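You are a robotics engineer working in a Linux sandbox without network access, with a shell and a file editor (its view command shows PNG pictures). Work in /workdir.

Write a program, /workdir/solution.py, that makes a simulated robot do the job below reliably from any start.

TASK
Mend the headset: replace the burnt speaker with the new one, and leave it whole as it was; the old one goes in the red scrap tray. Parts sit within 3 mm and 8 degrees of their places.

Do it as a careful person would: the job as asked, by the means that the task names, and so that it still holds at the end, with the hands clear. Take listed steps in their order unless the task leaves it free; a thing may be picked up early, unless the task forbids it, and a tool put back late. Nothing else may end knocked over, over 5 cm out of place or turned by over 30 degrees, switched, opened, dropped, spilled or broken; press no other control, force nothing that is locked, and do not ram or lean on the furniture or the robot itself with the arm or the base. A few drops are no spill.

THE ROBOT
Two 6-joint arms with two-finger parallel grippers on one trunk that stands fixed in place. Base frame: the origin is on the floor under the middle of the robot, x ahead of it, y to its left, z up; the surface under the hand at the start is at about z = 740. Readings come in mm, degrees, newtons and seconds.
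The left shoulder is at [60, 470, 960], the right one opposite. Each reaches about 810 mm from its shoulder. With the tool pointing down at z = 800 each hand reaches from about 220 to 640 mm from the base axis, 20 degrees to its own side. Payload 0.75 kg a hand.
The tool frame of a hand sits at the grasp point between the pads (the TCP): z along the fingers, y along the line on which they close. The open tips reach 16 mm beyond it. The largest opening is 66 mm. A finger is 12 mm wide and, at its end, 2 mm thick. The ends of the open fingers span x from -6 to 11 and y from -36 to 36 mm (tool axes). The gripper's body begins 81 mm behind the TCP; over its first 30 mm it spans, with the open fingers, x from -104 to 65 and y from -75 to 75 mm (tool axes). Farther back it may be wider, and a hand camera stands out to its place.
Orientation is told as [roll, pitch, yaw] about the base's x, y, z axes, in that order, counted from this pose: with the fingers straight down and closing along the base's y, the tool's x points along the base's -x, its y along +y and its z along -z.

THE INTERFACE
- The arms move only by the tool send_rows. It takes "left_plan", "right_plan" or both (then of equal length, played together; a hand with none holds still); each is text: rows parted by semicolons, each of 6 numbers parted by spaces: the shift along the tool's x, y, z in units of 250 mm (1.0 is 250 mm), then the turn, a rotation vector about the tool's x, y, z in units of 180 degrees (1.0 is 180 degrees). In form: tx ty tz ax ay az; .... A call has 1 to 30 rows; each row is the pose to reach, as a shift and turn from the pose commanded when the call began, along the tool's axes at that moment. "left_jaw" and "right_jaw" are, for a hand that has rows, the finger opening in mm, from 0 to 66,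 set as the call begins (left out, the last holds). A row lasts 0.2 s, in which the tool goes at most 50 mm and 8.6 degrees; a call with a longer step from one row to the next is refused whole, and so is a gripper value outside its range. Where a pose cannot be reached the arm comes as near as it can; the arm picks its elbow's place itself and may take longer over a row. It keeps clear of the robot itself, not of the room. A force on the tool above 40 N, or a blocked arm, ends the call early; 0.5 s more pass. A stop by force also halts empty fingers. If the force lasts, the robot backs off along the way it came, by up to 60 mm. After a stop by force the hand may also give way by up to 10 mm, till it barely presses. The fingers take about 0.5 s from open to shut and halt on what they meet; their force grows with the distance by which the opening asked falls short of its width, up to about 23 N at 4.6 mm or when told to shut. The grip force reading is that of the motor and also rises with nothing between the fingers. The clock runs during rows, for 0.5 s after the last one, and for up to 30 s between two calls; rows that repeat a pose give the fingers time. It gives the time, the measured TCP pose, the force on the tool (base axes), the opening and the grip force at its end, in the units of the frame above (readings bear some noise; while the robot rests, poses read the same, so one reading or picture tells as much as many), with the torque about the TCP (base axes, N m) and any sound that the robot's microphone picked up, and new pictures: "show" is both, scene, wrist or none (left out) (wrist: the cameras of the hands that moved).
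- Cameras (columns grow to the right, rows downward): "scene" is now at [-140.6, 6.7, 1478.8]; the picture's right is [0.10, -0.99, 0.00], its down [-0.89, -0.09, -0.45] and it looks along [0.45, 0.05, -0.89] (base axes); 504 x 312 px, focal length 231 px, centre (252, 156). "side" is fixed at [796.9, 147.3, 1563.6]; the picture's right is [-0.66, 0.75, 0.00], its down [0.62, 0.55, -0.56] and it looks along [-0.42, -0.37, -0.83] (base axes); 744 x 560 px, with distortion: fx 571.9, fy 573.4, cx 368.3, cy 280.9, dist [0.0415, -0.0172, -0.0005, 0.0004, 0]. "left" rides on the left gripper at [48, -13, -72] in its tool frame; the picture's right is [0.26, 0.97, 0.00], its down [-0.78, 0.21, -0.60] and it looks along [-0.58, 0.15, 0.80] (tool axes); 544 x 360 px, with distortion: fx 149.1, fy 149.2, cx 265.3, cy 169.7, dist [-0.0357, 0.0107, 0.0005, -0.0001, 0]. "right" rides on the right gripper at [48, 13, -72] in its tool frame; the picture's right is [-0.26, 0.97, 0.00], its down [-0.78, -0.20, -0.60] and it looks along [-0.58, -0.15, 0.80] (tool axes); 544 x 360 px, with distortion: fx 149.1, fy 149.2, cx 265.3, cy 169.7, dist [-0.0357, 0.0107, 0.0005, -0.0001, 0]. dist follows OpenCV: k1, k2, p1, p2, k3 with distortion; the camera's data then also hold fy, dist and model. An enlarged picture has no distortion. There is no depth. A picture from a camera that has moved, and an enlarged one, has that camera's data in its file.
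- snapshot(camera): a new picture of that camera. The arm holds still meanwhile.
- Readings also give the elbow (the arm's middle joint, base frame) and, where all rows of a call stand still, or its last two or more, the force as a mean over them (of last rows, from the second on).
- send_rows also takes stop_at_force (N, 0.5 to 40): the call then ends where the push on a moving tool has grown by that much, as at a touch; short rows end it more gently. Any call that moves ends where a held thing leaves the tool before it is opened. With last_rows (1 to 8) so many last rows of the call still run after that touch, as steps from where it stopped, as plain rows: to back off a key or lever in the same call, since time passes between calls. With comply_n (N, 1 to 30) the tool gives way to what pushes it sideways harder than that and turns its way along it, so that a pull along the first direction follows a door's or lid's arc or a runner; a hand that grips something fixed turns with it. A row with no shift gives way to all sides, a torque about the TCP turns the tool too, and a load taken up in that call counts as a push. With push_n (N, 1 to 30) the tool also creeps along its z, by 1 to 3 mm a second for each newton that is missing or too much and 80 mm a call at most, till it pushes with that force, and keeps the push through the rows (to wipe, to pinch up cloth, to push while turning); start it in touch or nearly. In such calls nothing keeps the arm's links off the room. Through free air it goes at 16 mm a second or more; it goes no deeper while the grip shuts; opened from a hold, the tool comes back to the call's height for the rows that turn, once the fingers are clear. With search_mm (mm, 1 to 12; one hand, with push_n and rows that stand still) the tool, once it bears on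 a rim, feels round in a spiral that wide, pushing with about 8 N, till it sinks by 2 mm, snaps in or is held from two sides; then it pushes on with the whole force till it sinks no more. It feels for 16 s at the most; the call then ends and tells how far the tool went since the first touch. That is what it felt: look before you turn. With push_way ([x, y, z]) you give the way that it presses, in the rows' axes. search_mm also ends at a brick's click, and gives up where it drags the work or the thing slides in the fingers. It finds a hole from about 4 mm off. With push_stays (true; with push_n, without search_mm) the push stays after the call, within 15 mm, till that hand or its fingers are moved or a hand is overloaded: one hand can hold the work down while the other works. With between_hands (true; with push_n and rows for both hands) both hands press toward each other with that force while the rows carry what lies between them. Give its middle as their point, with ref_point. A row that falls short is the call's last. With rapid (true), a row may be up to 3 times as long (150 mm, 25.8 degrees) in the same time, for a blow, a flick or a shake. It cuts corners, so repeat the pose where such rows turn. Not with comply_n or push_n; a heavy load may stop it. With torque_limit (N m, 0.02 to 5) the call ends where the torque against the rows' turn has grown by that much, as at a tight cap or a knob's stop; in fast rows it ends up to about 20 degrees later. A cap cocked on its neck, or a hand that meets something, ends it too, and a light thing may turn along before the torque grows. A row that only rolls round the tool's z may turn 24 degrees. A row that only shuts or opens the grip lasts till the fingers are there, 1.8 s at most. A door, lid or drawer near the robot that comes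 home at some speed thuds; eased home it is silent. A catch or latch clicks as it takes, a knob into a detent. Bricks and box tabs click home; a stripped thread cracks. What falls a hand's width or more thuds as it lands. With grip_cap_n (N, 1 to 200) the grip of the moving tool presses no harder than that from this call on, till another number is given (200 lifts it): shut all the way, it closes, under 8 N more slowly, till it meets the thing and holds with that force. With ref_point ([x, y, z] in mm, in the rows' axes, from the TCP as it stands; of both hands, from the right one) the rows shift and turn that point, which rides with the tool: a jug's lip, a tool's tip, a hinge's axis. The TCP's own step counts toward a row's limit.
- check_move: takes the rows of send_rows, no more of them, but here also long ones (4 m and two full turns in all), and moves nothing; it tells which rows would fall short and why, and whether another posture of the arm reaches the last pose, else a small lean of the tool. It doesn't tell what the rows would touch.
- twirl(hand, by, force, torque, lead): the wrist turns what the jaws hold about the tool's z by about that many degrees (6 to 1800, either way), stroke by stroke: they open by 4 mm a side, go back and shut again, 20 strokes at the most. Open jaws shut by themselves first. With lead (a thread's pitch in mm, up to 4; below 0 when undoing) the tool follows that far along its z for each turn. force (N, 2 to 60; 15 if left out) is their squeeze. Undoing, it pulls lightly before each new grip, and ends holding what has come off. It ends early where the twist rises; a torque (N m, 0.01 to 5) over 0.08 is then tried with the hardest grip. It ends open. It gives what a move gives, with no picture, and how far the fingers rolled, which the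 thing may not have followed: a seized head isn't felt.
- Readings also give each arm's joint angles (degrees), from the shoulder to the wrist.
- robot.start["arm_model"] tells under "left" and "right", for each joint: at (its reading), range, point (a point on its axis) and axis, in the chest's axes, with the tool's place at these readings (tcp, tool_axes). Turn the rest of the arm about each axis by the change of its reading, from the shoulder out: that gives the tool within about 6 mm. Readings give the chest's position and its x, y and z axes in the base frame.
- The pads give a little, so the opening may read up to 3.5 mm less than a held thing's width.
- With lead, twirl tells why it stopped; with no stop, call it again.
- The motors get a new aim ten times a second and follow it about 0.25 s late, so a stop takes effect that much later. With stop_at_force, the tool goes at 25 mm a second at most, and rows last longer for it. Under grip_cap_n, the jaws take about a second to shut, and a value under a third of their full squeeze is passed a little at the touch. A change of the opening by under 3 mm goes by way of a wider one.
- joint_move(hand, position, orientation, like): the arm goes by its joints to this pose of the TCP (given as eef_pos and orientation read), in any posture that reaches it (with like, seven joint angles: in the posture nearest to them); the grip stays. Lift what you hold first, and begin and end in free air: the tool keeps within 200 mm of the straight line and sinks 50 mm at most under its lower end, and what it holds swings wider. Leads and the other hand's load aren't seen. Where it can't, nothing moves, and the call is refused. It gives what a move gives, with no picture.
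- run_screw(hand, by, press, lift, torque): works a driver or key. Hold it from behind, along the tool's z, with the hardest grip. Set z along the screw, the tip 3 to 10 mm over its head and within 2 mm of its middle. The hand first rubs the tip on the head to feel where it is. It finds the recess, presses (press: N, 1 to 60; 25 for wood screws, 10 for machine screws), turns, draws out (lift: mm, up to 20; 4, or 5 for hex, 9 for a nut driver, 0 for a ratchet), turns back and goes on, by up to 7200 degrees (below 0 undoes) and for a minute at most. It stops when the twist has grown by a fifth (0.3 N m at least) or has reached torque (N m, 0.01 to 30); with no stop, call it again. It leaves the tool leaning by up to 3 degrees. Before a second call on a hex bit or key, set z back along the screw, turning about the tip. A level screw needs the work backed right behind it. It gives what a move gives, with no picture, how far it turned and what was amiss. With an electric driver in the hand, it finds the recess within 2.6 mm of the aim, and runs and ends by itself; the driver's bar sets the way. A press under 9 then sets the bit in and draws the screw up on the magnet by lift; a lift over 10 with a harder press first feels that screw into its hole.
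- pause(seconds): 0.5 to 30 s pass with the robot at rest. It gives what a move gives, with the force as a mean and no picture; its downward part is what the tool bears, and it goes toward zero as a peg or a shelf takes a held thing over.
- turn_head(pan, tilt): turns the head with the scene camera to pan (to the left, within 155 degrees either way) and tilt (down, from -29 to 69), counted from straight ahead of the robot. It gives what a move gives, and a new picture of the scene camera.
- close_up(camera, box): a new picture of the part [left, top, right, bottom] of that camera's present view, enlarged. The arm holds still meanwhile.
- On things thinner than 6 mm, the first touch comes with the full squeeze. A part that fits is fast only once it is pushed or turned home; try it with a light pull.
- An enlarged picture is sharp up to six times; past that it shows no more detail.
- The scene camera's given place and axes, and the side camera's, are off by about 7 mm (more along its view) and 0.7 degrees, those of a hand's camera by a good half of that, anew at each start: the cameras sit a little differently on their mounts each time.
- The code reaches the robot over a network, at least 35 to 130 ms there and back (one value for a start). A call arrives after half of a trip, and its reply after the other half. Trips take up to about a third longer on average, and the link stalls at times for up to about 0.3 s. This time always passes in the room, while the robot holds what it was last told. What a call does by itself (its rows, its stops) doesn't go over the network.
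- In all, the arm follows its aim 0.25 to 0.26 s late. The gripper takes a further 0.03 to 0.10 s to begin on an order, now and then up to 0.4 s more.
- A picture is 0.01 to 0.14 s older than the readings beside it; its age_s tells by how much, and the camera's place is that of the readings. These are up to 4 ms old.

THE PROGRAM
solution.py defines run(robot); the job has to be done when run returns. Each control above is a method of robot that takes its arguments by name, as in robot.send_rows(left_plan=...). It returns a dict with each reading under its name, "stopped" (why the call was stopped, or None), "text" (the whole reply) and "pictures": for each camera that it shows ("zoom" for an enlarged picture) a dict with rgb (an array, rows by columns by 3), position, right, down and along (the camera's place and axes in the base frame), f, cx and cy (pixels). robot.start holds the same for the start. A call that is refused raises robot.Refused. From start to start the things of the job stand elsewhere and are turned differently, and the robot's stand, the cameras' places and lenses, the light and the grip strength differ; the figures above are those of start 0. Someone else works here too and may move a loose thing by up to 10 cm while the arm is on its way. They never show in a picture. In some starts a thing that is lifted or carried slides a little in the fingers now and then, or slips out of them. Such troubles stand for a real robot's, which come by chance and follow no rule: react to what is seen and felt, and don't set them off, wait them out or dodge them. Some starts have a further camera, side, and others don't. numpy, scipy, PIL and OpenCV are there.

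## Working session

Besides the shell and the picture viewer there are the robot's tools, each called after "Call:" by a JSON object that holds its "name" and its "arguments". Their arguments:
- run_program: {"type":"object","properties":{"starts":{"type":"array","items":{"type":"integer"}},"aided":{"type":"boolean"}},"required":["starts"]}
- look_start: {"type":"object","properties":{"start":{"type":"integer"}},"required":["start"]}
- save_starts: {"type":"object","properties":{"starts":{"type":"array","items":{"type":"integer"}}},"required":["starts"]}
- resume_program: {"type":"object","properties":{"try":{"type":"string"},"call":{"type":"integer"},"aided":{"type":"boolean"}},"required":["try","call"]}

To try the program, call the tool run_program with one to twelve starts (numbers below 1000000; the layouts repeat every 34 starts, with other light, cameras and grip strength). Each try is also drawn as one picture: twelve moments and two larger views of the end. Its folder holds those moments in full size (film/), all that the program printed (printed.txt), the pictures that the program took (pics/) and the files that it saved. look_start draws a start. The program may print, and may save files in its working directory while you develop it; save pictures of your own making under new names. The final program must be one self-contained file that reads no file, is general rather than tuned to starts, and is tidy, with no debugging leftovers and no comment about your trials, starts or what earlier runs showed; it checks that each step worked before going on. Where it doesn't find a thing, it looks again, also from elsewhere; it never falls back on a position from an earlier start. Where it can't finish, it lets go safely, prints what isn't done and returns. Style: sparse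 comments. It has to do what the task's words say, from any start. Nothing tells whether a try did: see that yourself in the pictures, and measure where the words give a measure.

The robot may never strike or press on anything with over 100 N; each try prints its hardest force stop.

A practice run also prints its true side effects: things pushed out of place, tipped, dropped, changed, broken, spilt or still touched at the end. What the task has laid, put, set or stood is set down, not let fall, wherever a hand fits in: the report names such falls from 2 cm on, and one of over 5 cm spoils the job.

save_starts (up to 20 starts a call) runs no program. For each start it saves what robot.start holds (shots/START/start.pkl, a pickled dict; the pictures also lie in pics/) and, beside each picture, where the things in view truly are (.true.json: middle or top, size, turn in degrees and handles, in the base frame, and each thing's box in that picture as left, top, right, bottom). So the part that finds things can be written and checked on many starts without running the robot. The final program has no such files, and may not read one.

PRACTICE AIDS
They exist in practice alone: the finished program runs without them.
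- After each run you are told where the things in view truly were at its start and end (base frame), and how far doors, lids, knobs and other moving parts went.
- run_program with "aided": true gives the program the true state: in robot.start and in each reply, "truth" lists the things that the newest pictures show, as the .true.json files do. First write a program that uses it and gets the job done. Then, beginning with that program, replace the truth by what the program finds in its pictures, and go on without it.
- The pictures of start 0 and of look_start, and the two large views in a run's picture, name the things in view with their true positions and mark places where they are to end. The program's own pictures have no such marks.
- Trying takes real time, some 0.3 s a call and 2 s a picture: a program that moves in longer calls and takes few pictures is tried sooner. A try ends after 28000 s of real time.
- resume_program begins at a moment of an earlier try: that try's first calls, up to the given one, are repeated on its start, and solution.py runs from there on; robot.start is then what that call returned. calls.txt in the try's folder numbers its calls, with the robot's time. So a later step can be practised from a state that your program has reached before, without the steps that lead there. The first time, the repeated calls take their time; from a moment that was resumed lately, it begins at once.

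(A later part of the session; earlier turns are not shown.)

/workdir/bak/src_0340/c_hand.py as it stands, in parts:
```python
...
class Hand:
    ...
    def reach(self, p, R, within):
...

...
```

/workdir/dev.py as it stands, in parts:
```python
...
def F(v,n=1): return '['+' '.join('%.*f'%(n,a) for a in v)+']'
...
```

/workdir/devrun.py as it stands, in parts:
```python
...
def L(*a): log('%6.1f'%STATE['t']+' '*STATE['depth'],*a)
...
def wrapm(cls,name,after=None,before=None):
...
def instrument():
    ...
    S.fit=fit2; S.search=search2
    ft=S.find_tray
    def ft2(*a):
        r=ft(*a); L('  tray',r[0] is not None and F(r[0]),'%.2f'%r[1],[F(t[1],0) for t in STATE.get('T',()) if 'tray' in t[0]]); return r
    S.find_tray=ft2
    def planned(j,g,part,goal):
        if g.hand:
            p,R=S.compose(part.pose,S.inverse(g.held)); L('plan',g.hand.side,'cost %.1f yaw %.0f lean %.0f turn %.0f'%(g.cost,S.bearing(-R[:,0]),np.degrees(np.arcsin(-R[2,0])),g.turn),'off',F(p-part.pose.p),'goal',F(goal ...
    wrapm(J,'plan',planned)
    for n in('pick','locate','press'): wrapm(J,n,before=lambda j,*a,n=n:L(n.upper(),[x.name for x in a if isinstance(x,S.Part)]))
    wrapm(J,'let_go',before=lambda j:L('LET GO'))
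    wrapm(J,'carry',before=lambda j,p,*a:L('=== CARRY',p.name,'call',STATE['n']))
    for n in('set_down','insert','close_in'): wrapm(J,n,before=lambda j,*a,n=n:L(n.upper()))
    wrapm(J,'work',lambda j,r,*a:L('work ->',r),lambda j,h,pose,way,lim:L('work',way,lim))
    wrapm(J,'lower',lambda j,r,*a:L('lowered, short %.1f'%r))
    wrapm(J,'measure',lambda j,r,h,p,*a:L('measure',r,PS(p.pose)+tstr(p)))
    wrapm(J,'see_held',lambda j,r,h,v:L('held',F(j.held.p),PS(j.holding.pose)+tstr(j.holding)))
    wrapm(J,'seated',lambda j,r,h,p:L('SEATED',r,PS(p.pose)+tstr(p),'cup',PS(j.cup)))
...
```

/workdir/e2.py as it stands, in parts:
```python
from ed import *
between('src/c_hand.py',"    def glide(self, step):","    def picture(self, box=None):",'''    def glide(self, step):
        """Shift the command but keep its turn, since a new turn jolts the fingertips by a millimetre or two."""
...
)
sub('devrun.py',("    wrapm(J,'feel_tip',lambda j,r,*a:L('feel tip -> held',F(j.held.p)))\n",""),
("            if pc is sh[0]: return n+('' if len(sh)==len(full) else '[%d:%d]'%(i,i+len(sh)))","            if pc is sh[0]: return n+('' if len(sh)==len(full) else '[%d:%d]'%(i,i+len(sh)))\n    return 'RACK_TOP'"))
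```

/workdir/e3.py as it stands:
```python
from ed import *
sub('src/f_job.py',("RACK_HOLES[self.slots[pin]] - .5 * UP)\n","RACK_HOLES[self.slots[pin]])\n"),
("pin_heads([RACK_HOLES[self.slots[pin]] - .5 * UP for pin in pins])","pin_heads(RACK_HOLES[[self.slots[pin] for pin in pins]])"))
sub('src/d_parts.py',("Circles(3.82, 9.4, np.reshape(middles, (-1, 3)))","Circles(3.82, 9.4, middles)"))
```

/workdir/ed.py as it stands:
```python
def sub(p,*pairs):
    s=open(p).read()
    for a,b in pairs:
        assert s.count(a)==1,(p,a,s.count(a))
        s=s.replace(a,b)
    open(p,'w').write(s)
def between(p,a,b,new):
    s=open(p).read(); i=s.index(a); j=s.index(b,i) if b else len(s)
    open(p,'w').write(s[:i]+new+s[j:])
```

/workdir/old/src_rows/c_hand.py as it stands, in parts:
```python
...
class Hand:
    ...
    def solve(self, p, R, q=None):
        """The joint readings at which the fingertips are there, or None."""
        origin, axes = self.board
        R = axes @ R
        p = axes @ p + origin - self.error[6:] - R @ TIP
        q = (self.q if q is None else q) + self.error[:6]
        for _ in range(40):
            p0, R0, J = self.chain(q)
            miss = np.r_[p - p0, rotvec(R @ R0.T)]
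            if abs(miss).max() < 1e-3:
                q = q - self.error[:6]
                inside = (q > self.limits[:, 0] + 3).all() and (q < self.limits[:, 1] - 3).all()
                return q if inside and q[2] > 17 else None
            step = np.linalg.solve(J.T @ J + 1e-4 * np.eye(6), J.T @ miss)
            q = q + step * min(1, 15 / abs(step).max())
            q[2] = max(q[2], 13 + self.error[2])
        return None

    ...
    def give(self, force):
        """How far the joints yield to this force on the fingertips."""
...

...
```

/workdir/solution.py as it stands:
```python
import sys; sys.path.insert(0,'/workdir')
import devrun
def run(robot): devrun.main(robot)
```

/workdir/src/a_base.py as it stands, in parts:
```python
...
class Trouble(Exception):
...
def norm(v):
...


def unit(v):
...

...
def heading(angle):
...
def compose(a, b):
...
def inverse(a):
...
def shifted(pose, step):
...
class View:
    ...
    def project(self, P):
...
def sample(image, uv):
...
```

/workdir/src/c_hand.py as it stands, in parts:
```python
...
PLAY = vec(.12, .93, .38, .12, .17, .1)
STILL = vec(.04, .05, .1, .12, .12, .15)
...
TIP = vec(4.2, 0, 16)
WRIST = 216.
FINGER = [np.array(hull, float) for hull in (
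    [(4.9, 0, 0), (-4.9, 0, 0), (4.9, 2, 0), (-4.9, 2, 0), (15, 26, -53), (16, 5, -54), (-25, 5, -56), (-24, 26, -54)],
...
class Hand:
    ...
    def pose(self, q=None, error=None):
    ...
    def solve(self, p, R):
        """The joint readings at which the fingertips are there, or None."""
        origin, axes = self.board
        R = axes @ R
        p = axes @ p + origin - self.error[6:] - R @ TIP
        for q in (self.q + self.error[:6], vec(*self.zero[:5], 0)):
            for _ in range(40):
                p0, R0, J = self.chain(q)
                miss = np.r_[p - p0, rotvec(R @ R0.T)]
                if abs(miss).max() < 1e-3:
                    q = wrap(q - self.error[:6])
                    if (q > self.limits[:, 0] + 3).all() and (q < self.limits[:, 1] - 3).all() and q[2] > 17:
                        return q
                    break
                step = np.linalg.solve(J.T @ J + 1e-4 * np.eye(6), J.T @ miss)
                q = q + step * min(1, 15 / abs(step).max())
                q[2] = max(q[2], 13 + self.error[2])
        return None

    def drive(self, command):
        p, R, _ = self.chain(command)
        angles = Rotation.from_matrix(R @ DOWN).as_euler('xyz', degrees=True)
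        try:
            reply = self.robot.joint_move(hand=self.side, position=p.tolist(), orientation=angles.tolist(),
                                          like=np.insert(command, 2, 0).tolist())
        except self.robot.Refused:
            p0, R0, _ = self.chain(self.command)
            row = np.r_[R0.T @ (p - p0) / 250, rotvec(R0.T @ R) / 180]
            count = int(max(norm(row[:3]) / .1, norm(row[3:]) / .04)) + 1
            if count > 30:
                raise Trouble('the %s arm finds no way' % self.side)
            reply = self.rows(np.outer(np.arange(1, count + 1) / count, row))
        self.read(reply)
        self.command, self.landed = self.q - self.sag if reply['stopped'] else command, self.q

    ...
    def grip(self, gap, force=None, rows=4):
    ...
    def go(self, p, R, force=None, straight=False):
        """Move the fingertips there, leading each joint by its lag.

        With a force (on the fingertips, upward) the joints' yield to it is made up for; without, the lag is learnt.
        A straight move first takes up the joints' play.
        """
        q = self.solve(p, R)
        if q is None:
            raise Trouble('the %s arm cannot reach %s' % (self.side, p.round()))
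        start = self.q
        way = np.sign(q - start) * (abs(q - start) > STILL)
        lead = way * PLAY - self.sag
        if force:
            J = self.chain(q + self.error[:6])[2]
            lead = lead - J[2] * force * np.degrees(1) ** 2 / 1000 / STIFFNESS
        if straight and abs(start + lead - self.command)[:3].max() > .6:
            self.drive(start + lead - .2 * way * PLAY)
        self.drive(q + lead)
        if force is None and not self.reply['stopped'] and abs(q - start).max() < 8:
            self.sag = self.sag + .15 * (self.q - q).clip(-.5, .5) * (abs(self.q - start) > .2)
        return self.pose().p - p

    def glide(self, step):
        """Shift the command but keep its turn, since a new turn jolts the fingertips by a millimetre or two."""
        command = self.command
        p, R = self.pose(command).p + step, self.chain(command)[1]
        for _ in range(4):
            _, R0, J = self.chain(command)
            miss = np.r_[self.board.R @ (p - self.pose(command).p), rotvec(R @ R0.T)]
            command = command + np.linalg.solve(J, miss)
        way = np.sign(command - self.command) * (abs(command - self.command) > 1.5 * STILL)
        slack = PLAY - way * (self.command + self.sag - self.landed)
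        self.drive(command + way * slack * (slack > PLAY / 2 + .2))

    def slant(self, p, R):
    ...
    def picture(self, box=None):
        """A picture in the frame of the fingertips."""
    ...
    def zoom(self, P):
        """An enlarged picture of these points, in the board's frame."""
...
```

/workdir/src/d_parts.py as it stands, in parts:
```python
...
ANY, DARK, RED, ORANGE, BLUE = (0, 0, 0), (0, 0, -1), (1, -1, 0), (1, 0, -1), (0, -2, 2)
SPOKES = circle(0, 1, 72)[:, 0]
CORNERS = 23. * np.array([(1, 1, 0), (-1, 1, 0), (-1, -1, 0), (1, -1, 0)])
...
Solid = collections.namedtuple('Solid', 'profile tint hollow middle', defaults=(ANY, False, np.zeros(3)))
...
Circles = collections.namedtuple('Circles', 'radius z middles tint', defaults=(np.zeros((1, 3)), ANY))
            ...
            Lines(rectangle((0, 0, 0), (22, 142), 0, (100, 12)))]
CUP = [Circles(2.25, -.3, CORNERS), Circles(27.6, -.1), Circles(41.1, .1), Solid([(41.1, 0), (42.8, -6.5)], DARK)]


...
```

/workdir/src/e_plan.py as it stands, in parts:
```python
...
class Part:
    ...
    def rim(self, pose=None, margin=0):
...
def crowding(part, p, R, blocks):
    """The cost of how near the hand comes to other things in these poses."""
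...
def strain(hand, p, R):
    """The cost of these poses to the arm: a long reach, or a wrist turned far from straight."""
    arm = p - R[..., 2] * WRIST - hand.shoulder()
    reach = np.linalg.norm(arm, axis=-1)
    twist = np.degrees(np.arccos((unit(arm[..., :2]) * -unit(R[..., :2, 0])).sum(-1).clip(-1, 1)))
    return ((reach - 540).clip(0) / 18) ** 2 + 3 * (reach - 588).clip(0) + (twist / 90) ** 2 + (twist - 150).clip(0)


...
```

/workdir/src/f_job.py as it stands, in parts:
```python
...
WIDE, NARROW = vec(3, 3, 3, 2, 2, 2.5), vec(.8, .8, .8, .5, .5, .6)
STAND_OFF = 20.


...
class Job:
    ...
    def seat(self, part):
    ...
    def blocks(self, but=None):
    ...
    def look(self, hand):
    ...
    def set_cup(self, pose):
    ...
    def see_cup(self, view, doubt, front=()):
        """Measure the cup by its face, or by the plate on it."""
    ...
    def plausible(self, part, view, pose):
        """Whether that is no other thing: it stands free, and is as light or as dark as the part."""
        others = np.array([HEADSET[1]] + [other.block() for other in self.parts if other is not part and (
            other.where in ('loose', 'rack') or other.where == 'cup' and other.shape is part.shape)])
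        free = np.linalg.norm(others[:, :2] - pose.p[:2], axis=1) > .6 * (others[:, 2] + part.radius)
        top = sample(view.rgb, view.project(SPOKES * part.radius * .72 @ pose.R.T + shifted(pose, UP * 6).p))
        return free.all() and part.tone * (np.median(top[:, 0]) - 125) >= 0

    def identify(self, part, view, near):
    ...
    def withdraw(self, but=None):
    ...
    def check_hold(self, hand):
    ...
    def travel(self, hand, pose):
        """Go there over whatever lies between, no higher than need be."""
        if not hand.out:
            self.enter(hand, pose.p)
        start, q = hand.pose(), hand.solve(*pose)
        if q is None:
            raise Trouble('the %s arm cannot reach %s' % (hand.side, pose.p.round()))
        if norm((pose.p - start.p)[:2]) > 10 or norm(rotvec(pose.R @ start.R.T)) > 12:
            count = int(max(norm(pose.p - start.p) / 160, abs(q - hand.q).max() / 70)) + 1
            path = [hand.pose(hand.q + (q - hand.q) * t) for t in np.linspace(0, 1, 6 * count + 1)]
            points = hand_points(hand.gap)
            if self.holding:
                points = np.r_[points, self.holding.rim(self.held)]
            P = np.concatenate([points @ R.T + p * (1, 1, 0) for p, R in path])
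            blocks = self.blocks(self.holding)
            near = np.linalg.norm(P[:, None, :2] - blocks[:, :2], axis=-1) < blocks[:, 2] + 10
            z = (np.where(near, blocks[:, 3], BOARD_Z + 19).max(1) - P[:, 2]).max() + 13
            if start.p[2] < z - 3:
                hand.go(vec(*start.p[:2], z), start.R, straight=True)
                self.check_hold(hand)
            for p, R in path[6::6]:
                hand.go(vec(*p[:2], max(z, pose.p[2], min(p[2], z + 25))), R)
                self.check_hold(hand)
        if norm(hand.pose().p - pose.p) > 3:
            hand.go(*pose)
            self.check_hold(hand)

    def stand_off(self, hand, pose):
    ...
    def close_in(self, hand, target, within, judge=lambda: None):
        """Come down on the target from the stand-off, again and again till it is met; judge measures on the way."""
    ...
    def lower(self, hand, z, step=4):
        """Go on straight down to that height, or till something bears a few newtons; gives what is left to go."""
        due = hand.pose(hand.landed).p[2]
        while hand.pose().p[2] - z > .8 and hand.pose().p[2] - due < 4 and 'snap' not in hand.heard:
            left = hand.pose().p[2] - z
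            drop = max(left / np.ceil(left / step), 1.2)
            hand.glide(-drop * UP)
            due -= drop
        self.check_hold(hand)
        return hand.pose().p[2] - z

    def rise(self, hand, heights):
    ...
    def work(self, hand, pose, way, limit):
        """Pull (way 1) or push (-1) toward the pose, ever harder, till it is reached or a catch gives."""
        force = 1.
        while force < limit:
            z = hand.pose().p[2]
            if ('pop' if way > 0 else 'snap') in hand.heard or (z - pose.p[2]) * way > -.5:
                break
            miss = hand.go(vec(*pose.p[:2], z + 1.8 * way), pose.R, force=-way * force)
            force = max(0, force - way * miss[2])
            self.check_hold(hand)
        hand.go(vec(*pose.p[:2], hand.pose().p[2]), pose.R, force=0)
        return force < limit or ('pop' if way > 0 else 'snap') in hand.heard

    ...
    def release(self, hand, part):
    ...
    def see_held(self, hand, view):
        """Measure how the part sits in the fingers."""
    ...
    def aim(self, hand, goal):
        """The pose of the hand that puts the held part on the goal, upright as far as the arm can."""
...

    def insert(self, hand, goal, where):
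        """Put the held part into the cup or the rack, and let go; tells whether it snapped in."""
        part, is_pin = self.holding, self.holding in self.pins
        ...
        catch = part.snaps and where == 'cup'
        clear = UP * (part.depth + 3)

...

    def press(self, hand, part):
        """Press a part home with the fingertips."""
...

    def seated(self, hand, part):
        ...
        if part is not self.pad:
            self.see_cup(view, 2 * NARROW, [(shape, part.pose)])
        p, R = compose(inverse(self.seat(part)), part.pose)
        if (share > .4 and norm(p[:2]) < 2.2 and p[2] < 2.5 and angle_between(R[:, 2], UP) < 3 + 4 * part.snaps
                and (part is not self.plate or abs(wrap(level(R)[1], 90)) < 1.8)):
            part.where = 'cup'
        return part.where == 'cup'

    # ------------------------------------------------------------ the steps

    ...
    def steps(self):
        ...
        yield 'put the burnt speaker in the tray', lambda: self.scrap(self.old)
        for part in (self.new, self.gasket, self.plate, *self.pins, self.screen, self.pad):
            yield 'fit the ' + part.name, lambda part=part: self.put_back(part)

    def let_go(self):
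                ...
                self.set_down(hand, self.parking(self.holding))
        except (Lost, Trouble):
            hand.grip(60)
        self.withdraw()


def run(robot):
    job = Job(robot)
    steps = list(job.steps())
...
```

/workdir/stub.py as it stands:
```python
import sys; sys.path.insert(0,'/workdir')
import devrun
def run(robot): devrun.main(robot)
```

```bash
cd /workdir && cp -r src bak/src_044run && cat > e45.py <<'E'
from ed import *
# ---- hand
sub('src/c_hand.py',
("""                    if (q > self.limits[:, 0] + 3).all() and (q < self.limits[:, 1] - 3).all() and q[2] > 17:
""","""                    inside = (q > self.limits[:, 0] + 3).all() and (q < self.limits[:, 1] - 3).all()
                    if inside and q[2] > 17 and abs(q[3]) < 100 and q[4] > 10:
"""),
("""    def drive(self, command):
""","""    def reach(self, p, R):
        \"\"\"Like solve, but the tool may lean a little toward or away from the shoulder to get there.\"\"\"
        across = np.cross(unit((p - self.shoulder()) * (1, 1, 0)), UP)
        for lean in (0, 2, -2, 4, -4, 7, -7, 11, -11, 16, -16, 22):
            q = self.solve(p, rot(lean * across) @ R)
            if q is not None:
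                return q
        raise Trouble('the %s arm cannot reach %s' % (self.side, p.round()))

    def drive(self, command):
"""),
("""        q = self.solve(p, R)
        if q is None:
            raise Trouble('the %s arm cannot reach %s' % (self.side, p.round()))
        start = self.q
""","""        q, start = self.reach(p, R), self.q
"""),
("""        way = np.sign(command - self.command) * (abs(command - self.command) > 1.5 * STILL)
        slack = PLAY - way * (self.command + self.sag - self.landed)
        self.drive(command + way * slack * (slack > PLAY / 2 + .2))
""","""        # The shoulder has the most play, which is taken up if it is not leading already.
        way = np.sign(command[1] - self.command[1])
        slack = PLAY[1] - way * (self.command + self.sag - self.landed)[1]
        command[1] += way * slack * (slack > .65)
        self.drive(command)
"""))
sub('src/d_parts.py',
("""CUP = [Circles(2.25, -.3, CORNERS), Circles(27.6, -.1), Circles(41.1, .1), Solid([(41.1, 0), (42.8, -6.5)], DARK)]
""","""CUP = [Circles(2.25, -.3, CORNERS), Circles(27.9, 0), Circles(41.25, 0)]
"""))
sub('src/e_plan.py',
("""    \"\"\"The cost of these poses to the arm: a long reach, or a wrist turned far from straight.\"\"\"
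""","""    \"\"\"The cost of these poses to the arm: a long reach, a wrist that is twisted far, or one that is hardly bent.\"\"\"
"""),
("""    return ((reach - 540).clip(0) / 18) ** 2 + 3 * (reach - 588).clip(0) + (twist / 90) ** 2 + (twist - 150).clip(0)
""","""    pitch = np.arcsin(arm[..., 2:] / reach[..., None]) - np.arccos((reach[..., None] / ARM).clip(0, 1))
    forearm = unit(arm * (1, 1, 0)) * np.cos(pitch) + UP * np.sin(pitch)
    bend = np.degrees(np.arccos((forearm * R[..., 2]).sum(-1).clip(-1, 1)))
    return (((reach - 540).clip(0) / 18) ** 2 + 3 * (reach - 588).clip(0) + (twist / 90) ** 2 + (twist - 150).clip(0)
            + ((32 - bend).clip(0) / 6) ** 2)
"""))
sub('src/c_hand.py',("WRIST = 216.\n","ARM, WRIST = 606., 216.\n"))
f='src/f_job.py'
sub(f,
("""        top = sample(view.rgb, view.project(SPOKES * part.radius * .72 @ pose.R.T + shifted(pose, UP * 6).p))
        return free.all() and part.tone * (np.median(top[:, 0]) - 125) >= 0
""","""        top = sample(view.rgb, view.project(SPOKES * part.radius * .72 @ pose.R.T + shifted(pose, UP * 6).p))
        return free.all() and (part.where != 'unknown' or part.tone * (np.median(top[:, 0]) - 150) >= 0)
"""),
("""        start, q = hand.pose(), hand.solve(*pose)
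        if q is None:
            raise Trouble('the %s arm cannot reach %s' % (hand.side, pose.p.round()))
""","""        start, q = hand.pose(), hand.reach(*pose)
"""),
("""        due = hand.pose(hand.landed).p[2]
        while hand.pose().p[2] - z > .8 and hand.pose().p[2] - due < 4 and 'snap' not in hand.heard:
            left = hand.pose().p[2] - z
            drop = max(left / np.ceil(left / step), 1.2)
""","""        due = hand.pose(hand.landed).p[2]
        soft = np.clip(norm((hand.pose().p - hand.shoulder())[:2]) / 560, .5, 1)
        while hand.pose().p[2] - z > .8 and hand.pose().p[2] - due < 4 * soft and 'snap' not in hand.heard:
            left = hand.pose().p[2] - z
            drop = max(left / np.ceil(left / step / soft), 1.2)
"""),
("""        force = 1.
        while force < limit:
""","""        force, inward = 1., unit((hand.shoulder() - pose.p) * (1, 1, 0))
        while force < limit:
"""),
("""            miss = hand.go(vec(*pose.p[:2], z + 1.8 * way), pose.R, force=-way * force)
""","""            # Beyond 9 N of pull the shoulder gives no more and the hand would wander outward.
            aside = .5 * max(way * force - 9, 0) * inward
            miss = hand.go(vec(*pose.p[:2], z + 1.8 * way) + aside, pose.R, force=-way * force)
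"""))
between(f,"    def insert(self, hand, goal, where):","    def press(self, hand, part):",'''    def ease(self, hand, goal):
        """Turn a held pin about its axis if the arm then reaches the goal better; tells whether it did."""
        p, R = self.aim(hand, goal)
        angles = np.arange(-6, 7) * 10.
        turns = np.array([[rot([0, 0, angle]) for angle in angles]])
        p, R = goal.p + turns @ (p - goal.p), turns @ R
        cost = (strain(hand, p, R) + crowding(self.holding, p, R, self.blocks(self.holding)))[0] + abs(angles) / 20
        if cost.min() < cost[6] - 2:
            self.stand_off(hand, Pose(p[0, cost.argmin()] + 13 * UP, R[0, cost.argmin()]))
        return cost.min() < cost[6] - 2

    def peek(self, hand, goal):
        """Measure the cup from beside it, since a wide part hides it from above."""
        p, R = compose(Pose(goal.p + 48 * UP, goal.R), inverse(self.held))
        shoulder = hand.shoulder()
        turns = [rot([0, 0, s * np.degrees(95 / norm((p - shoulder)[:2]))]) for s in (-1, 1)]
        for turn in sorted(turns, key=lambda turn: norm(shoulder + turn @ (p - shoulder) - hand.pose().p)):
            self.travel(hand, Pose(shoulder + turn @ (p - shoulder), turn @ R))
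            self.look(hand)
            view = hand.zoom(self.cup.p + 50 * SPOKES)
            if self.see_cup(view, WIDE, [(self.holding.shape, self.holding.pose)]):
                break

    def feel(self, hand, view, goal):
        """A pin that has missed its hole stands on the face beside it, which tells how far its pictures mislead."""
        tip = shifted(self.holding.pose, -9.35 * UP).p
        error = ((tip - view.p) * (goal.p[2] - .3 - tip[2]) / (tip[2] - view.p[2])) * (1, 1, 0)
        return .8 * unit(error) * min(norm(error), 4)

    def insert(self, hand, goal, where):
        """Put the held part into the cup or the rack, and let go; tells whether it snapped in."""
        part, is_pin, wide = self.holding, self.holding in self.pins, self.holding.radius > 30
        goal_of, see = (self.slot, self.see_rack) if where == 'rack' else (self.seat, self.see_cup)
        catch = part.snaps and where == 'cup'
        clear = UP * (part.depth + 3)

        def judge(doubt=NARROW):
            """See the part and its goal in one picture."""
            self.check_hold(hand)
            around = part.rim(goal_of(part), 21 if is_pin else max(48 - part.radius, 4))
            view = hand.zoom(np.r_[part.rim(margin=4), around])
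            self.see_held(hand, view)
            see(view, doubt * (SIDEWAYS if wide else 1), [(part.shape, part.pose)])
            return view

        def over():
            p, R = self.aim(hand, goal_of(part))
            return Pose(p + clear, R)

        if wide:
            self.peek(hand, goal)
            goal = self.seat(part)
        self.stand_off(hand, compose(Pose(goal.p + clear, goal.R), inverse(self.held)))
        if not wide:
            self.look(hand)
        judge(WIDE)
        if where == 'rack' and self.ease(hand, goal_of(part)):
            self.look(hand)
            judge(WIDE)
        for attempt in range(8 if is_pin else 3):
            if attempt:
                self.rise(hand, [part.depth, part.depth + STAND_OFF])
                judge(2 * NARROW)
            self.close_in(hand, over, .6 if is_pin else .9, judge)
            home = Pose(vec(*hand.pose(hand.landed).p[:2], (over().p - clear)[2]), hand.pose().R)
            short = self.lower(hand, home.p[2] - 1.5, 3) - 1.5
            if 'snap' in hand.heard or part is self.pad:
                break
            if is_pin:
                inside = short < (5.5 if catch else 3)
            else:
                judge()
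                off = shifted(part.pose, -UP * part.height / 3).p - shifted(goal_of(part), -UP * part.height / 3).p
                inside = off[2] < (part.depth - 2 if catch else 2.5) and norm(off[:2]) < 2.5
            if inside and catch:
                self.work(hand, Pose(home.p - 4 * UP, home.R), -1, 12)
                if is_pin and attempt < 2 and 'snap' not in hand.heard:
                    inside = hand.pose().p[2] - home.p[2] < 1.5
            elif is_pin and not inside:
                # Later tries also aim a little around the place that the pictures give.
                clear[:2] = (heading(140 * attempt) * .3 * attempt - self.feel(hand, judge(), goal_of(part)))[:2]
            if inside:
                break
        else:
            if is_pin:
                raise Trouble('the pin does not go into the %s' % where)
        part.where, part.pose = where, goal_of(part)
        self.release(hand, part)
        return 'snap' in hand.heard

''')
sub(f,
("STAND_OFF = 20.\n","SIDEWAYS = vec(1, 1, .15, .15, .15, .5)\nSTAND_OFF = 20.\n"),
("""            self.see_cup(view, 2 * NARROW, [(shape, part.pose)])
""","""            self.see_cup(view, 2 * NARROW * (SIDEWAYS if part is self.plate else 1), [(shape, part.pose)])
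"""),
("""            part.where = 'cup'
        return part.where == 'cup'
""","""            part.where = 'cup'
            self.set_cup(shifted(part.pose, -part.seat) if part is self.plate else self.cup)
        return part.where == 'cup'
"""),
("(self.new, self.gasket, self.plate, *self.pins, self.screen, self.pad)","(self.new, self.gasket, self.plate, *self.pins[::-1], self.screen, self.pad)"),
("""        except (Lost, Trouble):
            hand.grip(60)
        self.withdraw()
""","""        except (Lost, Trouble):
            hand.grip(60)
        try:
            self.withdraw()
        except Trouble as trouble:
            print('The hand is not clear: %s.' % trouble)
"""))
sub('devrun.py',("for n in('set_down','insert','close_in')","for n in('set_down','insert','close_in','peek')"),
("    wrapm(J,'plan',planned)\n","    wrapm(J,'plan',planned)\n    wrapm(J,'ease',lambda j,r,*a:r and L('EASED'))\n    wrapm(J,'feel',lambda j,r,*a:L('FEEL',F(r)))\n"))
E
python3 e45.py && python3 tplan.py 2>&1 | cut -c1-120 | grep -E "layout|pin|Error|line" | head -30
```

```text
layout 2
  pin           left  cost   5.1 yaw -120 lean  24 turn   80 [0.8 1.3 3.7] [134 56 763] reach 555 0.7s
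  pin           left  cost   1.4 yaw  -40 lean  20 turn    0 [0.0 0.0 3.7] [134 96 763] reach 474 0.6s
  pin           left  cost   6.4 yaw -120 lean  16 turn   60 [-1.5 -2.6 3.7] [134 176 763] reach 562 0.4s
  pin           left  cost   3.4 yaw  -50 lean  16 turn    0 [1.9 -2.3 3.7] [134 136 763] reach 554 0.6s
layout 0
  pin           right cost   9.9 yaw   40 lean  28 turn    0 [3.4 2.9 3.7] [134 56 763] reach 469 0.7s
  pin           left  cost   1.7 yaw  -50 lean  24 turn    0 [0.0 0.0 3.7] [134 176 763] reach 540 0.5s
  pin           right cost  16.7 yaw   20 lean  32 turn   20 [-1.4 -0.5 3.7] [134 96 763] reach 401 0.5s
  pin           left  cost  12.8 yaw  -50 lean  32 turn    0 [2.9 -3.4 3.7] [134 136 763] reach 582 0.7s
layout 11
  pin           left  cost   9.8 yaw -110 lean  24 turn   50 [0.5 1.4 3.7] [134 136 763] reach 573 0.6s
  pin           left  cost   1.4 yaw  -40 lean  20 turn    0 [0.0 0.0 3.7] [134 176 763] reach 515 0.4s
  pin           right cost  16.5 yaw   20 lean  32 turn   20 [-1.4 -0.5 3.7] [134 56 763] reach 442 0.5s
  pin           left  cost   5.7 yaw  -50 lean  28 turn   10 [2.9 -3.4 3.7] [134 96 763] reach 554 0.6s
layout 1
  pin           left  cost   4.4 yaw -120 lean  20 turn   50 [0.8 1.3 3.7] [134 96 763] reach 556 0.7s
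  pin           left  cost   1.4 yaw  -50 lean  20 turn    0 [0.0 0.0 3.7] [134 176 763] reach 486 0.4s
  pin           left  cost   7.7 yaw -120 lean  16 turn   50 [-1.5 -2.6 3.7] [134 136 763] reach 571 0.5s
  pin           left  cost   4.2 yaw  -50 lean  24 turn    0 [2.9 -3.4 3.7] [134 56 763] reach 539 0.6s
layout 18
  pin           left  cost   2.8 yaw -130 lean  20 turn   60 [0.0 0.0 3.7] [134 56 763] reach 499 0.7s
  pin           left  cost   1.6 yaw  -50 lean  16 turn    0 [0.0 0.0 3.7] [134 136 763] reach 432 0.5s
  pin           left  cost   3.5 yaw -130 lean  12 turn   60 [-1.9 -2.3 3.7] [134 96 763] reach 516 0.6s
  pin           left  cost   2.3 yaw  -50 lean  12 turn    0 [1.9 -2.3 3.7] [134 176 763] reach 512 0.6s
```

```bash
cd /workdir && cp stub.py solution.py
```

```text
(no output)
```

Call:
{"name": "run_program", "arguments": {"starts": [0,1,3,5,7,8,11,13,17,18,24,27], "aided": true}}

```text
start 0: the program ran to its end; ended at 1176 s after 1412 calls; force stops 0; side effects: none; picture: runs/045_start0/film.png
truly, at the start (base frame, mm): new speaker middle [298.0, -28.0, 753.0], turned -30.0 degrees; red dust screen middle [423.0, -80.0, 777.0], turned -90.0 degrees; black ear pad middle [423.0, -80.0, 780.0], turned -90.0 degrees; scrap top [477.0, -321.0, 755.0], turned -6.0 degrees; blue project board middle [452.0, -98.0, 765.0], turned -90.0 degrees; black headset middle [482.0, -149.0, 772.0], turned -90.0 degrees; red scrap tray middle [477.0, -321.0, 760.0], turned -6.0 degrees; headset leaflet middle [744.0, -74.0, 873.0], turned -85.0 degrees
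truly, at the end (base frame, mm): new speaker middle [424.0, -79.0, 770.0], turned -11.0 degrees; blue speaker plate middle [423.0, -79.0, 775.0], turned -91.0 degrees; white pin middle [447.0, -103.0, 771.0], turned -111.0 degrees; white pin middle [447.0, -56.0, 771.0], turned -126.0 degrees; white pin middle [401.0, -55.0, 771.0], turned -50.0 degrees; white pin middle [400.0, -102.0, 771.0], turned -99.0 degrees; red dust screen middle [423.0, -79.0, 779.0], turned -92.0 degrees; black ear pad middle [424.0, -79.0, 782.0], turned -88.0 degrees; burnt speaker middle [480.0, -321.0, 762.0], turned -90.0 degrees; scrap top [477.0, -321.0, 755.0], turned -6.0 degrees; red scrap tray middle [477.0, -321.0, 760.0], turned -6.0 degrees; black headset middle [482.0, -149.0, 774.0], turned -91.0 degrees; blue t-shirt middle [619.0, 364.0, 773.0]; green t-shirt middle [619.0, -572.0, 773.0]; cream basket middle [632.0, 370.0, 770.0], turned -90.0 degrees; yellow basket middle [632.0, -566.0, 770.0], turned -90.0 degrees

start 1: the program ran to its end; ended at 1250 s after 1513 calls; force stops 0; side effects: none; picture: runs/045_start1/film.png
truly, at the start (base frame, mm): new speaker middle [307.0, -356.0, 753.0], turned -93.0 degrees; red dust screen middle [373.0, -30.0, 777.0], turned -90.0 degrees; black ear pad middle [373.0, -30.0, 780.0], turned -90.0 degrees; scrap top [437.0, -288.0, 755.0], turned -90.0 degrees; red scrap tray middle [437.0, -288.0, 760.0], turned -90.0 degrees; blue project board middle [402.0, -48.0, 765.0], turned -90.0 degrees; black headset middle [432.0, -99.0, 772.0], turned -90.0 degrees; green t-shirt middle [569.0, -522.0, 773.0]
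truly, at the end (base frame, mm): new speaker middle [374.0, -29.0, 770.0], turned 24.0 degrees; blue speaker plate middle [374.0, -29.0, 775.0], turned -91.0 degrees; white pin middle [397.0, -52.0, 772.0], turned -81.0 degrees; white pin middle [398.0, -6.0, 772.0], turned -63.0 degrees; white pin middle [351.0, -5.0, 771.0], turned -81.0 degrees; red dust screen middle [374.0, -29.0, 779.0], turned -89.0 degrees; black ear pad middle [374.0, -29.0, 782.0], turned -93.0 degrees; burnt speaker middle [439.0, -289.0, 762.0], turned -90.0 degrees; scrap top [438.0, -288.0, 755.0], turned -90.0 degrees; red scrap tray middle [438.0, -288.0, 760.0], turned -90.0 degrees; blue t-shirt middle [569.0, 414.0, 773.0]; green t-shirt middle [569.0, -522.0, 773.0]; cream basket middle [582.0, 420.0, 770.0], turned -90.0 degrees; yellow basket middle [582.0, -516.0, 770.0], turned -90.0 degrees; black headset middle [432.0, -99.0, 774.0], turned -91.0 degrees

start 3: the program ran to its end; ended at 1011 s after 1237 calls; force stops 0; side effects: none; picture: runs/045_start3/film.png
truly, at the start (base frame, mm): new speaker middle [321.0, -276.0, 758.0], turned 31.0 degrees; red dust screen middle [373.0, 20.0, 777.0], turned -90.0 degrees; black ear pad middle [373.0, 20.0, 780.0], turned -90.0 degrees; scrap top [437.0, -238.0, 755.0], turned -90.0 degrees; blue project board middle [402.0, 2.0, 765.0], turned -90.0 degrees; black headset middle [432.0, -49.0, 772.0], turned -90.0 degrees; red scrap tray middle [437.0, -238.0, 760.0], turned -90.0 degrees; headset leaflet middle [697.0, -75.0, 873.0], turned -87.0 degrees
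truly, at the end (base frame, mm): new speaker middle [374.0, 21.0, 770.0], turned 2.0 degrees; orange gasket middle [380.0, 22.0, 776.0], turned -92.0 degrees; blue speaker plate middle [374.0, 21.0, 785.0], turned -86.0 degrees; white pin middle [507.0, 156.0, 762.0], turned -85.0 degrees; white pin middle [507.0, 117.0, 762.0], turned -32.0 degrees; white pin middle [507.0, 77.0, 762.0], turned -94.0 degrees; red dust screen middle [411.0, 124.0, 755.0], turned -90.0 degrees; black ear pad middle [313.0, 122.0, 764.0], turned -90.0 degrees; burnt speaker middle [439.0, -236.0, 762.0], turned -90.0 degrees; scrap top [438.0, -238.0, 755.0], turned -90.0 degrees; red scrap tray middle [438.0, -238.0, 760.0], turned -90.0 degrees; blue t-shirt middle [569.0, 464.0, 773.0]; green t-shirt middle [569.0, -472.0, 773.0]; cream basket middle [582.0, 470.0, 770.0], turned -90.0 degrees; yellow basket middle [582.0, -466.0, 770.0], turned -90.0 degrees; black headset middle [432.0, -49.0, 774.0], turned -91.0 degrees
Stopped: the plate does not stay in the fingers or in its place. Not done: fit the plate; fit the pin; fit the pin; fit the pin; fit the pin; fit the dust screen; fit the ear pad.

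start 5: the program ran to its end; ended at 1122 s after 1224 calls; force stops 0; side effects: none; picture: runs/045_start5/film.png
truly, at the start (base frame, mm): new speaker middle [393.0, -309.0, 749.0], turned 56.0 degrees; red dust screen middle [423.0, 20.0, 777.0], turned -90.0 degrees; black ear pad middle [423.0, 20.0, 780.0], turned -90.0 degrees; scrap top [487.0, -238.0, 755.0], turned -90.0 degrees; blue project board middle [452.0, 2.0, 765.0], turned -90.0 degrees; black headset middle [482.0, -49.0, 772.0], turned -90.0 degrees; red scrap tray middle [487.0, -238.0, 760.0], turned -90.0 degrees; headset leaflet middle [734.0, -15.0, 873.0], turned -92.0 degrees
truly, at the end (base frame, mm): new speaker middle [424.0, 22.0, 770.0], turned -167.0 degrees; blue speaker plate middle [424.0, 21.0, 775.0], turned -91.0 degrees; white pin middle [447.0, -3.0, 772.0], turned -79.0 degrees; white pin middle [448.0, 44.0, 771.0], turned -69.0 degrees; white pin middle [401.0, -1.0, 771.0], turned -96.0 degrees; red dust screen middle [424.0, 21.0, 779.0], turned -97.0 degrees; black ear pad middle [424.0, 21.0, 782.0], turned -97.0 degrees; burnt speaker middle [489.0, -235.0, 762.0], turned -92.0 degrees; scrap top [487.0, -238.0, 755.0], turned -90.0 degrees; red scrap tray middle [487.0, -238.0, 760.0], turned -90.0 degrees; blue t-shirt middle [619.0, 464.0, 773.0]; green t-shirt middle [620.0, -472.0, 773.0]; cream basket middle [632.0, 470.0, 770.0], turned -90.0 degrees; yellow basket middle [632.0, -466.0, 770.0], turned -90.0 degrees; black headset middle [482.0, -49.0, 774.0], turned -91.0 degrees

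start 7: the program ran to its end; ended at 1042 s after 1236 calls; force stops 0; side effects: none; picture: runs/045_start7/film.png
truly, at the start (base frame, mm): new speaker middle [373.0, -309.0, 749.0], turned 12.0 degrees; red dust screen middle [423.0, 20.0, 777.0], turned -90.0 degrees; black ear pad middle [423.0, 20.0, 780.0], turned -90.0 degrees; scrap top [487.0, -238.0, 755.0], turned -90.0 degrees; red scrap tray middle [487.0, -238.0, 760.0], turned -90.0 degrees; green t-shirt middle [619.0, -472.0, 773.0]; yellow basket middle [632.0, -466.0, 770.0], turned -90.0 degrees; blue project board middle [452.0, 2.0, 765.0], turned -90.0 degrees; black headset middle [482.0, -49.0, 772.0], turned -90.0 degrees
truly, at the end (base frame, mm): new speaker middle [424.0, 22.0, 770.0], turned -11.0 degrees; blue speaker plate middle [424.0, 22.0, 775.0], turned -91.0 degrees; white pin middle [447.0, -2.0, 772.0], turned -76.0 degrees; white pin middle [448.0, 44.0, 771.0], turned -93.0 degrees; white pin middle [401.0, -1.0, 771.0], turned -89.0 degrees; red dust screen middle [424.0, 22.0, 779.0], turned -93.0 degrees; black ear pad middle [424.0, 21.0, 782.0], turned -93.0 degrees; burnt speaker middle [490.0, -237.0, 762.0], turned -92.0 degrees; scrap top [487.0, -238.0, 755.0], turned -90.0 degrees; red scrap tray middle [487.0, -238.0, 760.0], turned -90.0 degrees; green t-shirt middle [619.0, -472.0, 773.0]; blue t-shirt middle [619.0, 464.0, 773.0]; yellow basket middle [632.0, -466.0, 770.0], turned -90.0 degrees; cream basket middle [632.0, 470.0, 770.0], turned -90.0 degrees; black headset middle [482.0, -49.0, 774.0], turned -91.0 degrees

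start 8: the program ran to its end; ended at 996 s after 1107 calls; force stops 0; side effects: none; picture: runs/045_start8/film.png
truly, at the start (base frame, mm): new speaker middle [289.0, -124.0, 758.0], turned 32.0 degrees; red dust screen middle [373.0, -30.0, 777.0], turned -90.0 degrees; black ear pad middle [373.0, -30.0, 780.0], turned -90.0 degrees; scrap top [437.0, -288.0, 755.0], turned -90.0 degrees; blue project board middle [402.0, -48.0, 765.0], turned -90.0 degrees; black headset middle [432.0, -99.0, 772.0], turned -90.0 degrees; red scrap tray middle [437.0, -288.0, 760.0], turned -90.0 degrees; headset leaflet middle [683.0, 35.0, 873.0], turned -94.0 degrees
truly, at the end (base frame, mm): new speaker middle [375.0, -29.0, 770.0], turned 34.0 degrees; orange gasket middle [374.0, -29.0, 775.0], turned -88.0 degrees; blue speaker plate middle [375.0, -28.0, 775.0], turned -91.0 degrees; white pin middle [397.0, -52.0, 772.0], turned -78.0 degrees; white pin middle [390.0, -25.0, 785.0], turned 131.0 degrees; red dust screen middle [452.0, -97.0, 755.0], turned -92.0 degrees; black ear pad middle [312.0, -265.0, 764.0], turned -90.0 degrees; burnt speaker middle [438.0, -288.0, 762.0], turned -92.0 degrees; scrap top [438.0, -288.0, 755.0], turned -90.0 degrees; red scrap tray middle [438.0, -288.0, 760.0], turned -90.0 degrees; blue t-shirt middle [569.0, 414.0, 773.0]; green t-shirt middle [569.0, -522.0, 773.0]; cream basket middle [582.0, 420.0, 770.0], turned -90.0 degrees; yellow basket middle [582.0, -516.0, 770.0], turned -90.0 degrees; black headset middle [432.0, -99.0, 774.0], turned -91.0 degrees; blue project board middle [402.0, -48.0, 765.0], turned -90.0 degrees
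Stopped: the pin does not stay in the fingers or in its place. Not done: fit the pin; fit the pin; fit the pin; fit the dust screen; fit the ear pad.

start 11: the program ran to its end; ended at 571 s after 682 calls; force stops 0; side effects: none; picture: runs/045_start11/film.png
truly, at the start (base frame, mm): new speaker middle [321.0, -246.0, 758.0], turned -162.0 degrees; red dust screen middle [423.0, -30.0, 777.0], turned -90.0 degrees; black ear pad middle [423.0, -30.0, 780.0], turned -90.0 degrees; scrap top [389.0, -359.0, 753.0], turned -14.0 degrees; red scrap tray middle [389.0, -360.0, 758.0], turned -14.0 degrees; green t-shirt middle [619.0, -522.0, 773.0]; blue project board middle [452.0, -48.0, 765.0], turned -90.0 degrees; yellow basket middle [632.0, -516.0, 770.0], turned -90.0 degrees; black headset middle [482.0, -99.0, 772.0], turned -90.0 degrees
truly, at the end (base frame, mm): new speaker middle [321.0, -246.0, 758.0], turned -162.0 degrees; blue speaker plate middle [426.0, -27.0, 776.0], turned -93.0 degrees; white pin middle [384.0, 41.0, 760.0], turned -72.0 degrees; red dust screen middle [502.0, -98.0, 755.0], turned -89.0 degrees; black ear pad middle [508.0, -254.0, 764.0], turned -90.0 degrees; scrap top [389.0, -360.0, 753.0], turned -13.0 degrees; red scrap tray middle [389.0, -361.0, 758.0], turned -13.0 degrees; blue t-shirt middle [619.0, 414.0, 773.0]; cream basket middle [632.0, 420.0, 770.0], turned -90.0 degrees; green t-shirt middle [619.0, -522.0, 773.0]; black headset middle [482.0, -99.0, 774.0], turned -92.0 degrees; yellow basket middle [632.0, -516.0, 770.0], turned -90.0 degrees
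Stopped: the pin does not go into the rack. Not done: pull the pins; take off the plate; take off the gasket; put the burnt speaker in the tray; fit the new speaker; fit the gasket; fit the plate; fit the pin; fit the pin; fit the pin; fit the pin; fit the dust screen; fit the ear pad.

start 13: the program ran to its end; ended at 1083 s after 1212 calls; force stops 0; side effects: none; picture: runs/045_start13/film.png
truly, at the start (base frame, mm): new speaker middle [286.0, -243.0, 747.0], turned -14.0 degrees; red dust screen middle [423.0, 20.0, 777.0], turned -90.0 degrees; black ear pad middle [423.0, 20.0, 780.0], turned -90.0 degrees; scrap top [409.0, -270.0, 755.0], turned -79.0 degrees; red scrap tray middle [409.0, -270.0, 760.0], turned -79.0 degrees; black headset middle [482.0, -49.0, 772.0], turned -90.0 degrees; green t-shirt middle [619.0, -472.0, 773.0]; yellow basket middle [632.0, -466.0, 770.0], turned -90.0 degrees; blue project board middle [452.0, 2.0, 765.0], turned -90.0 degrees
truly, at the end (base frame, mm): new speaker middle [424.0, 21.0, 770.0], turned 40.0 degrees; blue speaker plate middle [424.0, 21.0, 775.0], turned -91.0 degrees; white pin middle [447.0, -3.0, 772.0], turned -77.0 degrees; white pin middle [448.0, 44.0, 772.0], turned -57.0 degrees; red dust screen middle [424.0, 21.0, 779.0], turned -89.0 degrees; black ear pad middle [424.0, 21.0, 782.0], turned -93.0 degrees; burnt speaker middle [410.0, -268.0, 762.0], turned -79.0 degrees; scrap top [410.0, -270.0, 755.0], turned -79.0 degrees; red scrap tray middle [410.0, -270.0, 760.0], turned -79.0 degrees; blue t-shirt middle [619.0, 464.0, 773.0]; green t-shirt middle [619.0, -472.0, 773.0]; cream basket middle [632.0, 470.0, 770.0], turned -90.0 degrees;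 yellow basket middle [632.0, -466.0, 770.0], turned -90.0 degrees; black headset middle [482.0, -49.0, 774.0], turned -91.0 degrees

start 17: the program ran to its end; ended at 372 s after 465 calls; force stops 0; side effects: none; picture: runs/045_start17/film.png
truly, at the start (base frame, mm): new speaker middle [307.0, -344.0, 758.0], turned -40.0 degrees; red dust screen middle [373.0, -30.0, 777.0], turned -90.0 degrees; black ear pad middle [373.0, -30.0, 780.0], turned -90.0 degrees; scrap top [437.0, -288.0, 755.0], turned -90.0 degrees; blue project board middle [402.0, -48.0, 765.0], turned -90.0 degrees; black headset middle [432.0, -99.0, 772.0], turned -90.0 degrees; red scrap tray middle [437.0, -288.0, 760.0], turned -90.0 degrees; headset leaflet middle [742.0, -62.0, 873.0], turned -95.0 degrees
truly, at the end (base frame, mm): new speaker middle [307.0, -344.0, 758.0], turned -40.0 degrees; blue speaker plate middle [373.0, -30.0, 775.0], turned -90.0 degrees; white pin middle [396.0, -53.0, 771.0], turned -90.0 degrees; white pin middle [507.0, 107.0, 762.0], turned -37.0 degrees; white pin middle [509.0, 146.0, 767.0], turned -95.0 degrees; white pin middle [350.0, -53.0, 771.0], turned -90.0 degrees; red dust screen middle [454.0, -97.0, 755.0], turned -89.0 degrees; black ear pad middle [313.0, 73.0, 764.0], turned -90.0 degrees; scrap top [437.0, -288.0, 755.0], turned -90.0 degrees; red scrap tray middle [437.0, -288.0, 760.0], turned -90.0 degrees; blue t-shirt middle [569.0, 414.0, 773.0]; green t-shirt middle [569.0, -522.0, 773.0]; cream basket middle [582.0, 420.0, 770.0], turned -90.0 degrees; yellow basket middle [582.0, -516.0, 770.0], turned -90.0 degrees; black headset middle [432.0, -99.0, 773.0], turned -90.0 degrees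; blue project board middle [402.0, -48.0, 765.0], turned -90.0 degrees
Stopped: the pin does not go into the rack. Not done: pull the pins; take off the plate; take off the gasket; put the burnt speaker in the tray; fit the new speaker; fit the gasket; fit the plate; fit the pin; fit the pin; fit the pin; fit the pin; fit the dust screen; fit the ear pad.

start 18: the program ran to its end; ended at 834 s after 1009 calls; force stops 0; side effects: none; picture: runs/045_start18/film.png
truly, at the start (base frame, mm): new speaker middle [310.0, -264.0, 758.0], turned 178.0 degrees; blue speaker plate middle [323.0, 20.0, 773.0], turned -90.0 degrees; red dust screen middle [323.0, 20.0, 777.0], turned -90.0 degrees; black ear pad middle [323.0, 20.0, 780.0], turned -90.0 degrees; scrap top [387.0, -238.0, 755.0], turned -90.0 degrees; blue project board middle [352.0, 2.0, 765.0], turned -90.0 degrees; black headset middle [382.0, -49.0, 772.0], turned -90.0 degrees; red scrap tray middle [387.0, -238.0, 760.0], turned -90.0 degrees; headset leaflet middle [684.0, -1.0, 873.0], turned -101.0 degrees
truly, at the end (base frame, mm): new speaker middle [325.0, 21.0, 770.0], turned 155.0 degrees; orange gasket middle [325.0, 20.0, 775.0], turned -115.0 degrees; blue speaker plate middle [325.0, 20.0, 775.0], turned -110.0 degrees; white pin middle [349.0, -6.0, 776.0], turned -58.0 degrees; white pin middle [457.0, 77.0, 762.0], turned -34.0 degrees; white pin middle [457.0, 117.0, 762.0], turned -88.0 degrees; white pin middle [457.0, 157.0, 762.0], turned -34.0 degrees; red dust screen middle [362.0, 123.0, 755.0], turned -88.0 degrees; black ear pad middle [263.0, 121.0, 764.0], turned -90.0 degrees; burnt speaker middle [387.0, -237.0, 762.0], turned -87.0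 degrees; scrap top [388.0, -238.0, 755.0], turned -90.0 degrees; blue t-shirt middle [519.0, 464.0, 773.0]; green t-shirt middle [520.0, -472.0, 773.0]; red scrap tray middle [388.0, -238.0, 760.0], turned -90.0 degrees; cream basket middle [532.0, 470.0, 770.0], turned -90.0 degrees; yellow basket middle [532.0, -466.0, 770.0], turned -90.0 degrees
Stopped: no hand gets at the pin. Not done: fit the pin; fit the pin; fit the pin; fit the pin; fit the dust screen; fit the ear pad.

start 24: the program ran to its end; ended at 737 s after 854 calls; force stops 1, the hardest at 40 N; side effects: none; picture: runs/045_start24/film.png
truly, at the start (base frame, mm): new speaker middle [278.0, 53.0, 758.0], turned -19.0 degrees; red dust screen middle [373.0, 20.0, 777.0], turned -90.0 degrees; black ear pad middle [373.0, 20.0, 780.0], turned -90.0 degrees; scrap top [316.0, -304.0, 754.0], turned 82.0 degrees; black headset middle [432.0, -49.0, 772.0], turned -90.0 degrees; blue project board middle [402.0, 2.0, 765.0], turned -90.0 degrees; red scrap tray middle [316.0, -305.0, 759.0], turned 82.0 degrees; headset leaflet middle [687.0, -55.0, 873.0], turned -97.0 degrees
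truly, at the end (base frame, mm): new speaker middle [375.0, 21.0, 770.0], turned -27.0 degrees; orange gasket middle [375.0, 21.0, 776.0], turned -98.0 degrees; blue speaker plate middle [375.0, 21.0, 775.0], turned -96.0 degrees; white pin middle [332.0, -48.0, 760.0], turned -82.0 degrees; white pin middle [507.0, 116.0, 762.0], turned -23.0 degrees; white pin middle [507.0, 76.0, 762.0], turned -86.0 degrees; red dust screen middle [411.0, 182.0, 755.0], turned -90.0 degrees; black ear pad middle [333.0, 132.0, 764.0], turned -93.0 degrees; burnt speaker middle [321.0, -301.0, 762.0], turned -74.0 degrees; scrap top [316.0, -308.0, 753.0], turned 83.0 degrees; red scrap tray middle [316.0, -309.0, 758.0], turned 83.0 degrees; blue t-shirt middle [569.0, 464.0, 773.0]; green t-shirt middle [569.0, -472.0, 773.0]; cream basket middle [582.0, 470.0, 770.0], turned -90.0 degrees; yellow basket middle [582.0, -466.0, 770.0], turned -90.0 degrees; black headset middle [432.0, -49.0, 774.0], turned -91.0 degrees
Stopped: the pin does not go into the cup. Not done: fit the pin; fit the pin; fit the pin; fit the pin; fit the dust screen; fit the ear pad.

start 27: the program ran to its end; ended at 565 s after 640 calls; force stops 0; side effects: none; picture: runs/045_start27/film.png
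truly, at the start (base frame, mm): new speaker middle [281.0, -236.0, 747.0], turned 175.0 degrees; red dust screen middle [423.0, 20.0, 777.0], turned -90.0 degrees; black ear pad middle [423.0, 20.0, 780.0], turned -90.0 degrees; scrap top [471.0, -250.0, 755.0], turned 21.0 degrees; blue project board middle [452.0, 2.0, 765.0], turned -90.0 degrees; black headset middle [482.0, -49.0, 772.0], turned -90.0 degrees; red scrap tray middle [471.0, -250.0, 760.0], turned 21.0 degrees; headset leaflet middle [750.0, -35.0, 873.0], turned -87.0 degrees
truly, at the end (base frame, mm): new speaker middle [335.0, -87.0, 758.0], turned -8.0 degrees; orange gasket middle [344.0, 239.0, 754.0], turned -90.0 degrees; blue speaker plate middle [425.0, 210.0, 757.0], turned -92.0 degrees; white pin middle [557.0, 157.0, 762.0], turned -81.0 degrees; white pin middle [557.0, 117.0, 762.0], turned -87.0 degrees; white pin middle [557.0, 197.0, 762.0], turned -30.0 degrees; red dust screen middle [462.0, 122.0, 755.0], turned -88.0 degrees; black ear pad middle [364.0, 122.0, 764.0], turned -91.0 degrees; burnt speaker middle [474.0, -246.0, 762.0], turned -88.0 degrees; scrap top [472.0, -250.0, 755.0], turned 21.0 degrees; red scrap tray middle [472.0, -250.0, 760.0], turned 21.0 degrees; green t-shirt middle [620.0, -472.0, 773.0]; blue t-shirt middle [619.0, 464.0, 773.0]; yellow basket middle [632.0, -466.0, 770.0], turned -90.0 degrees; cream basket middle [632.0, 470.0, 770.0], turned -90.0 degrees; black headset middle [482.0, -49.0, 774.0], turned -91.0 degrees
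Stopped: the new speaker is nowhere to be seen. Not done: fit the new speaker; fit the gasket; fit the plate; fit the pin; fit the pin; fit the pin; fit the pin; fit the dust screen; fit the ear pad.
```

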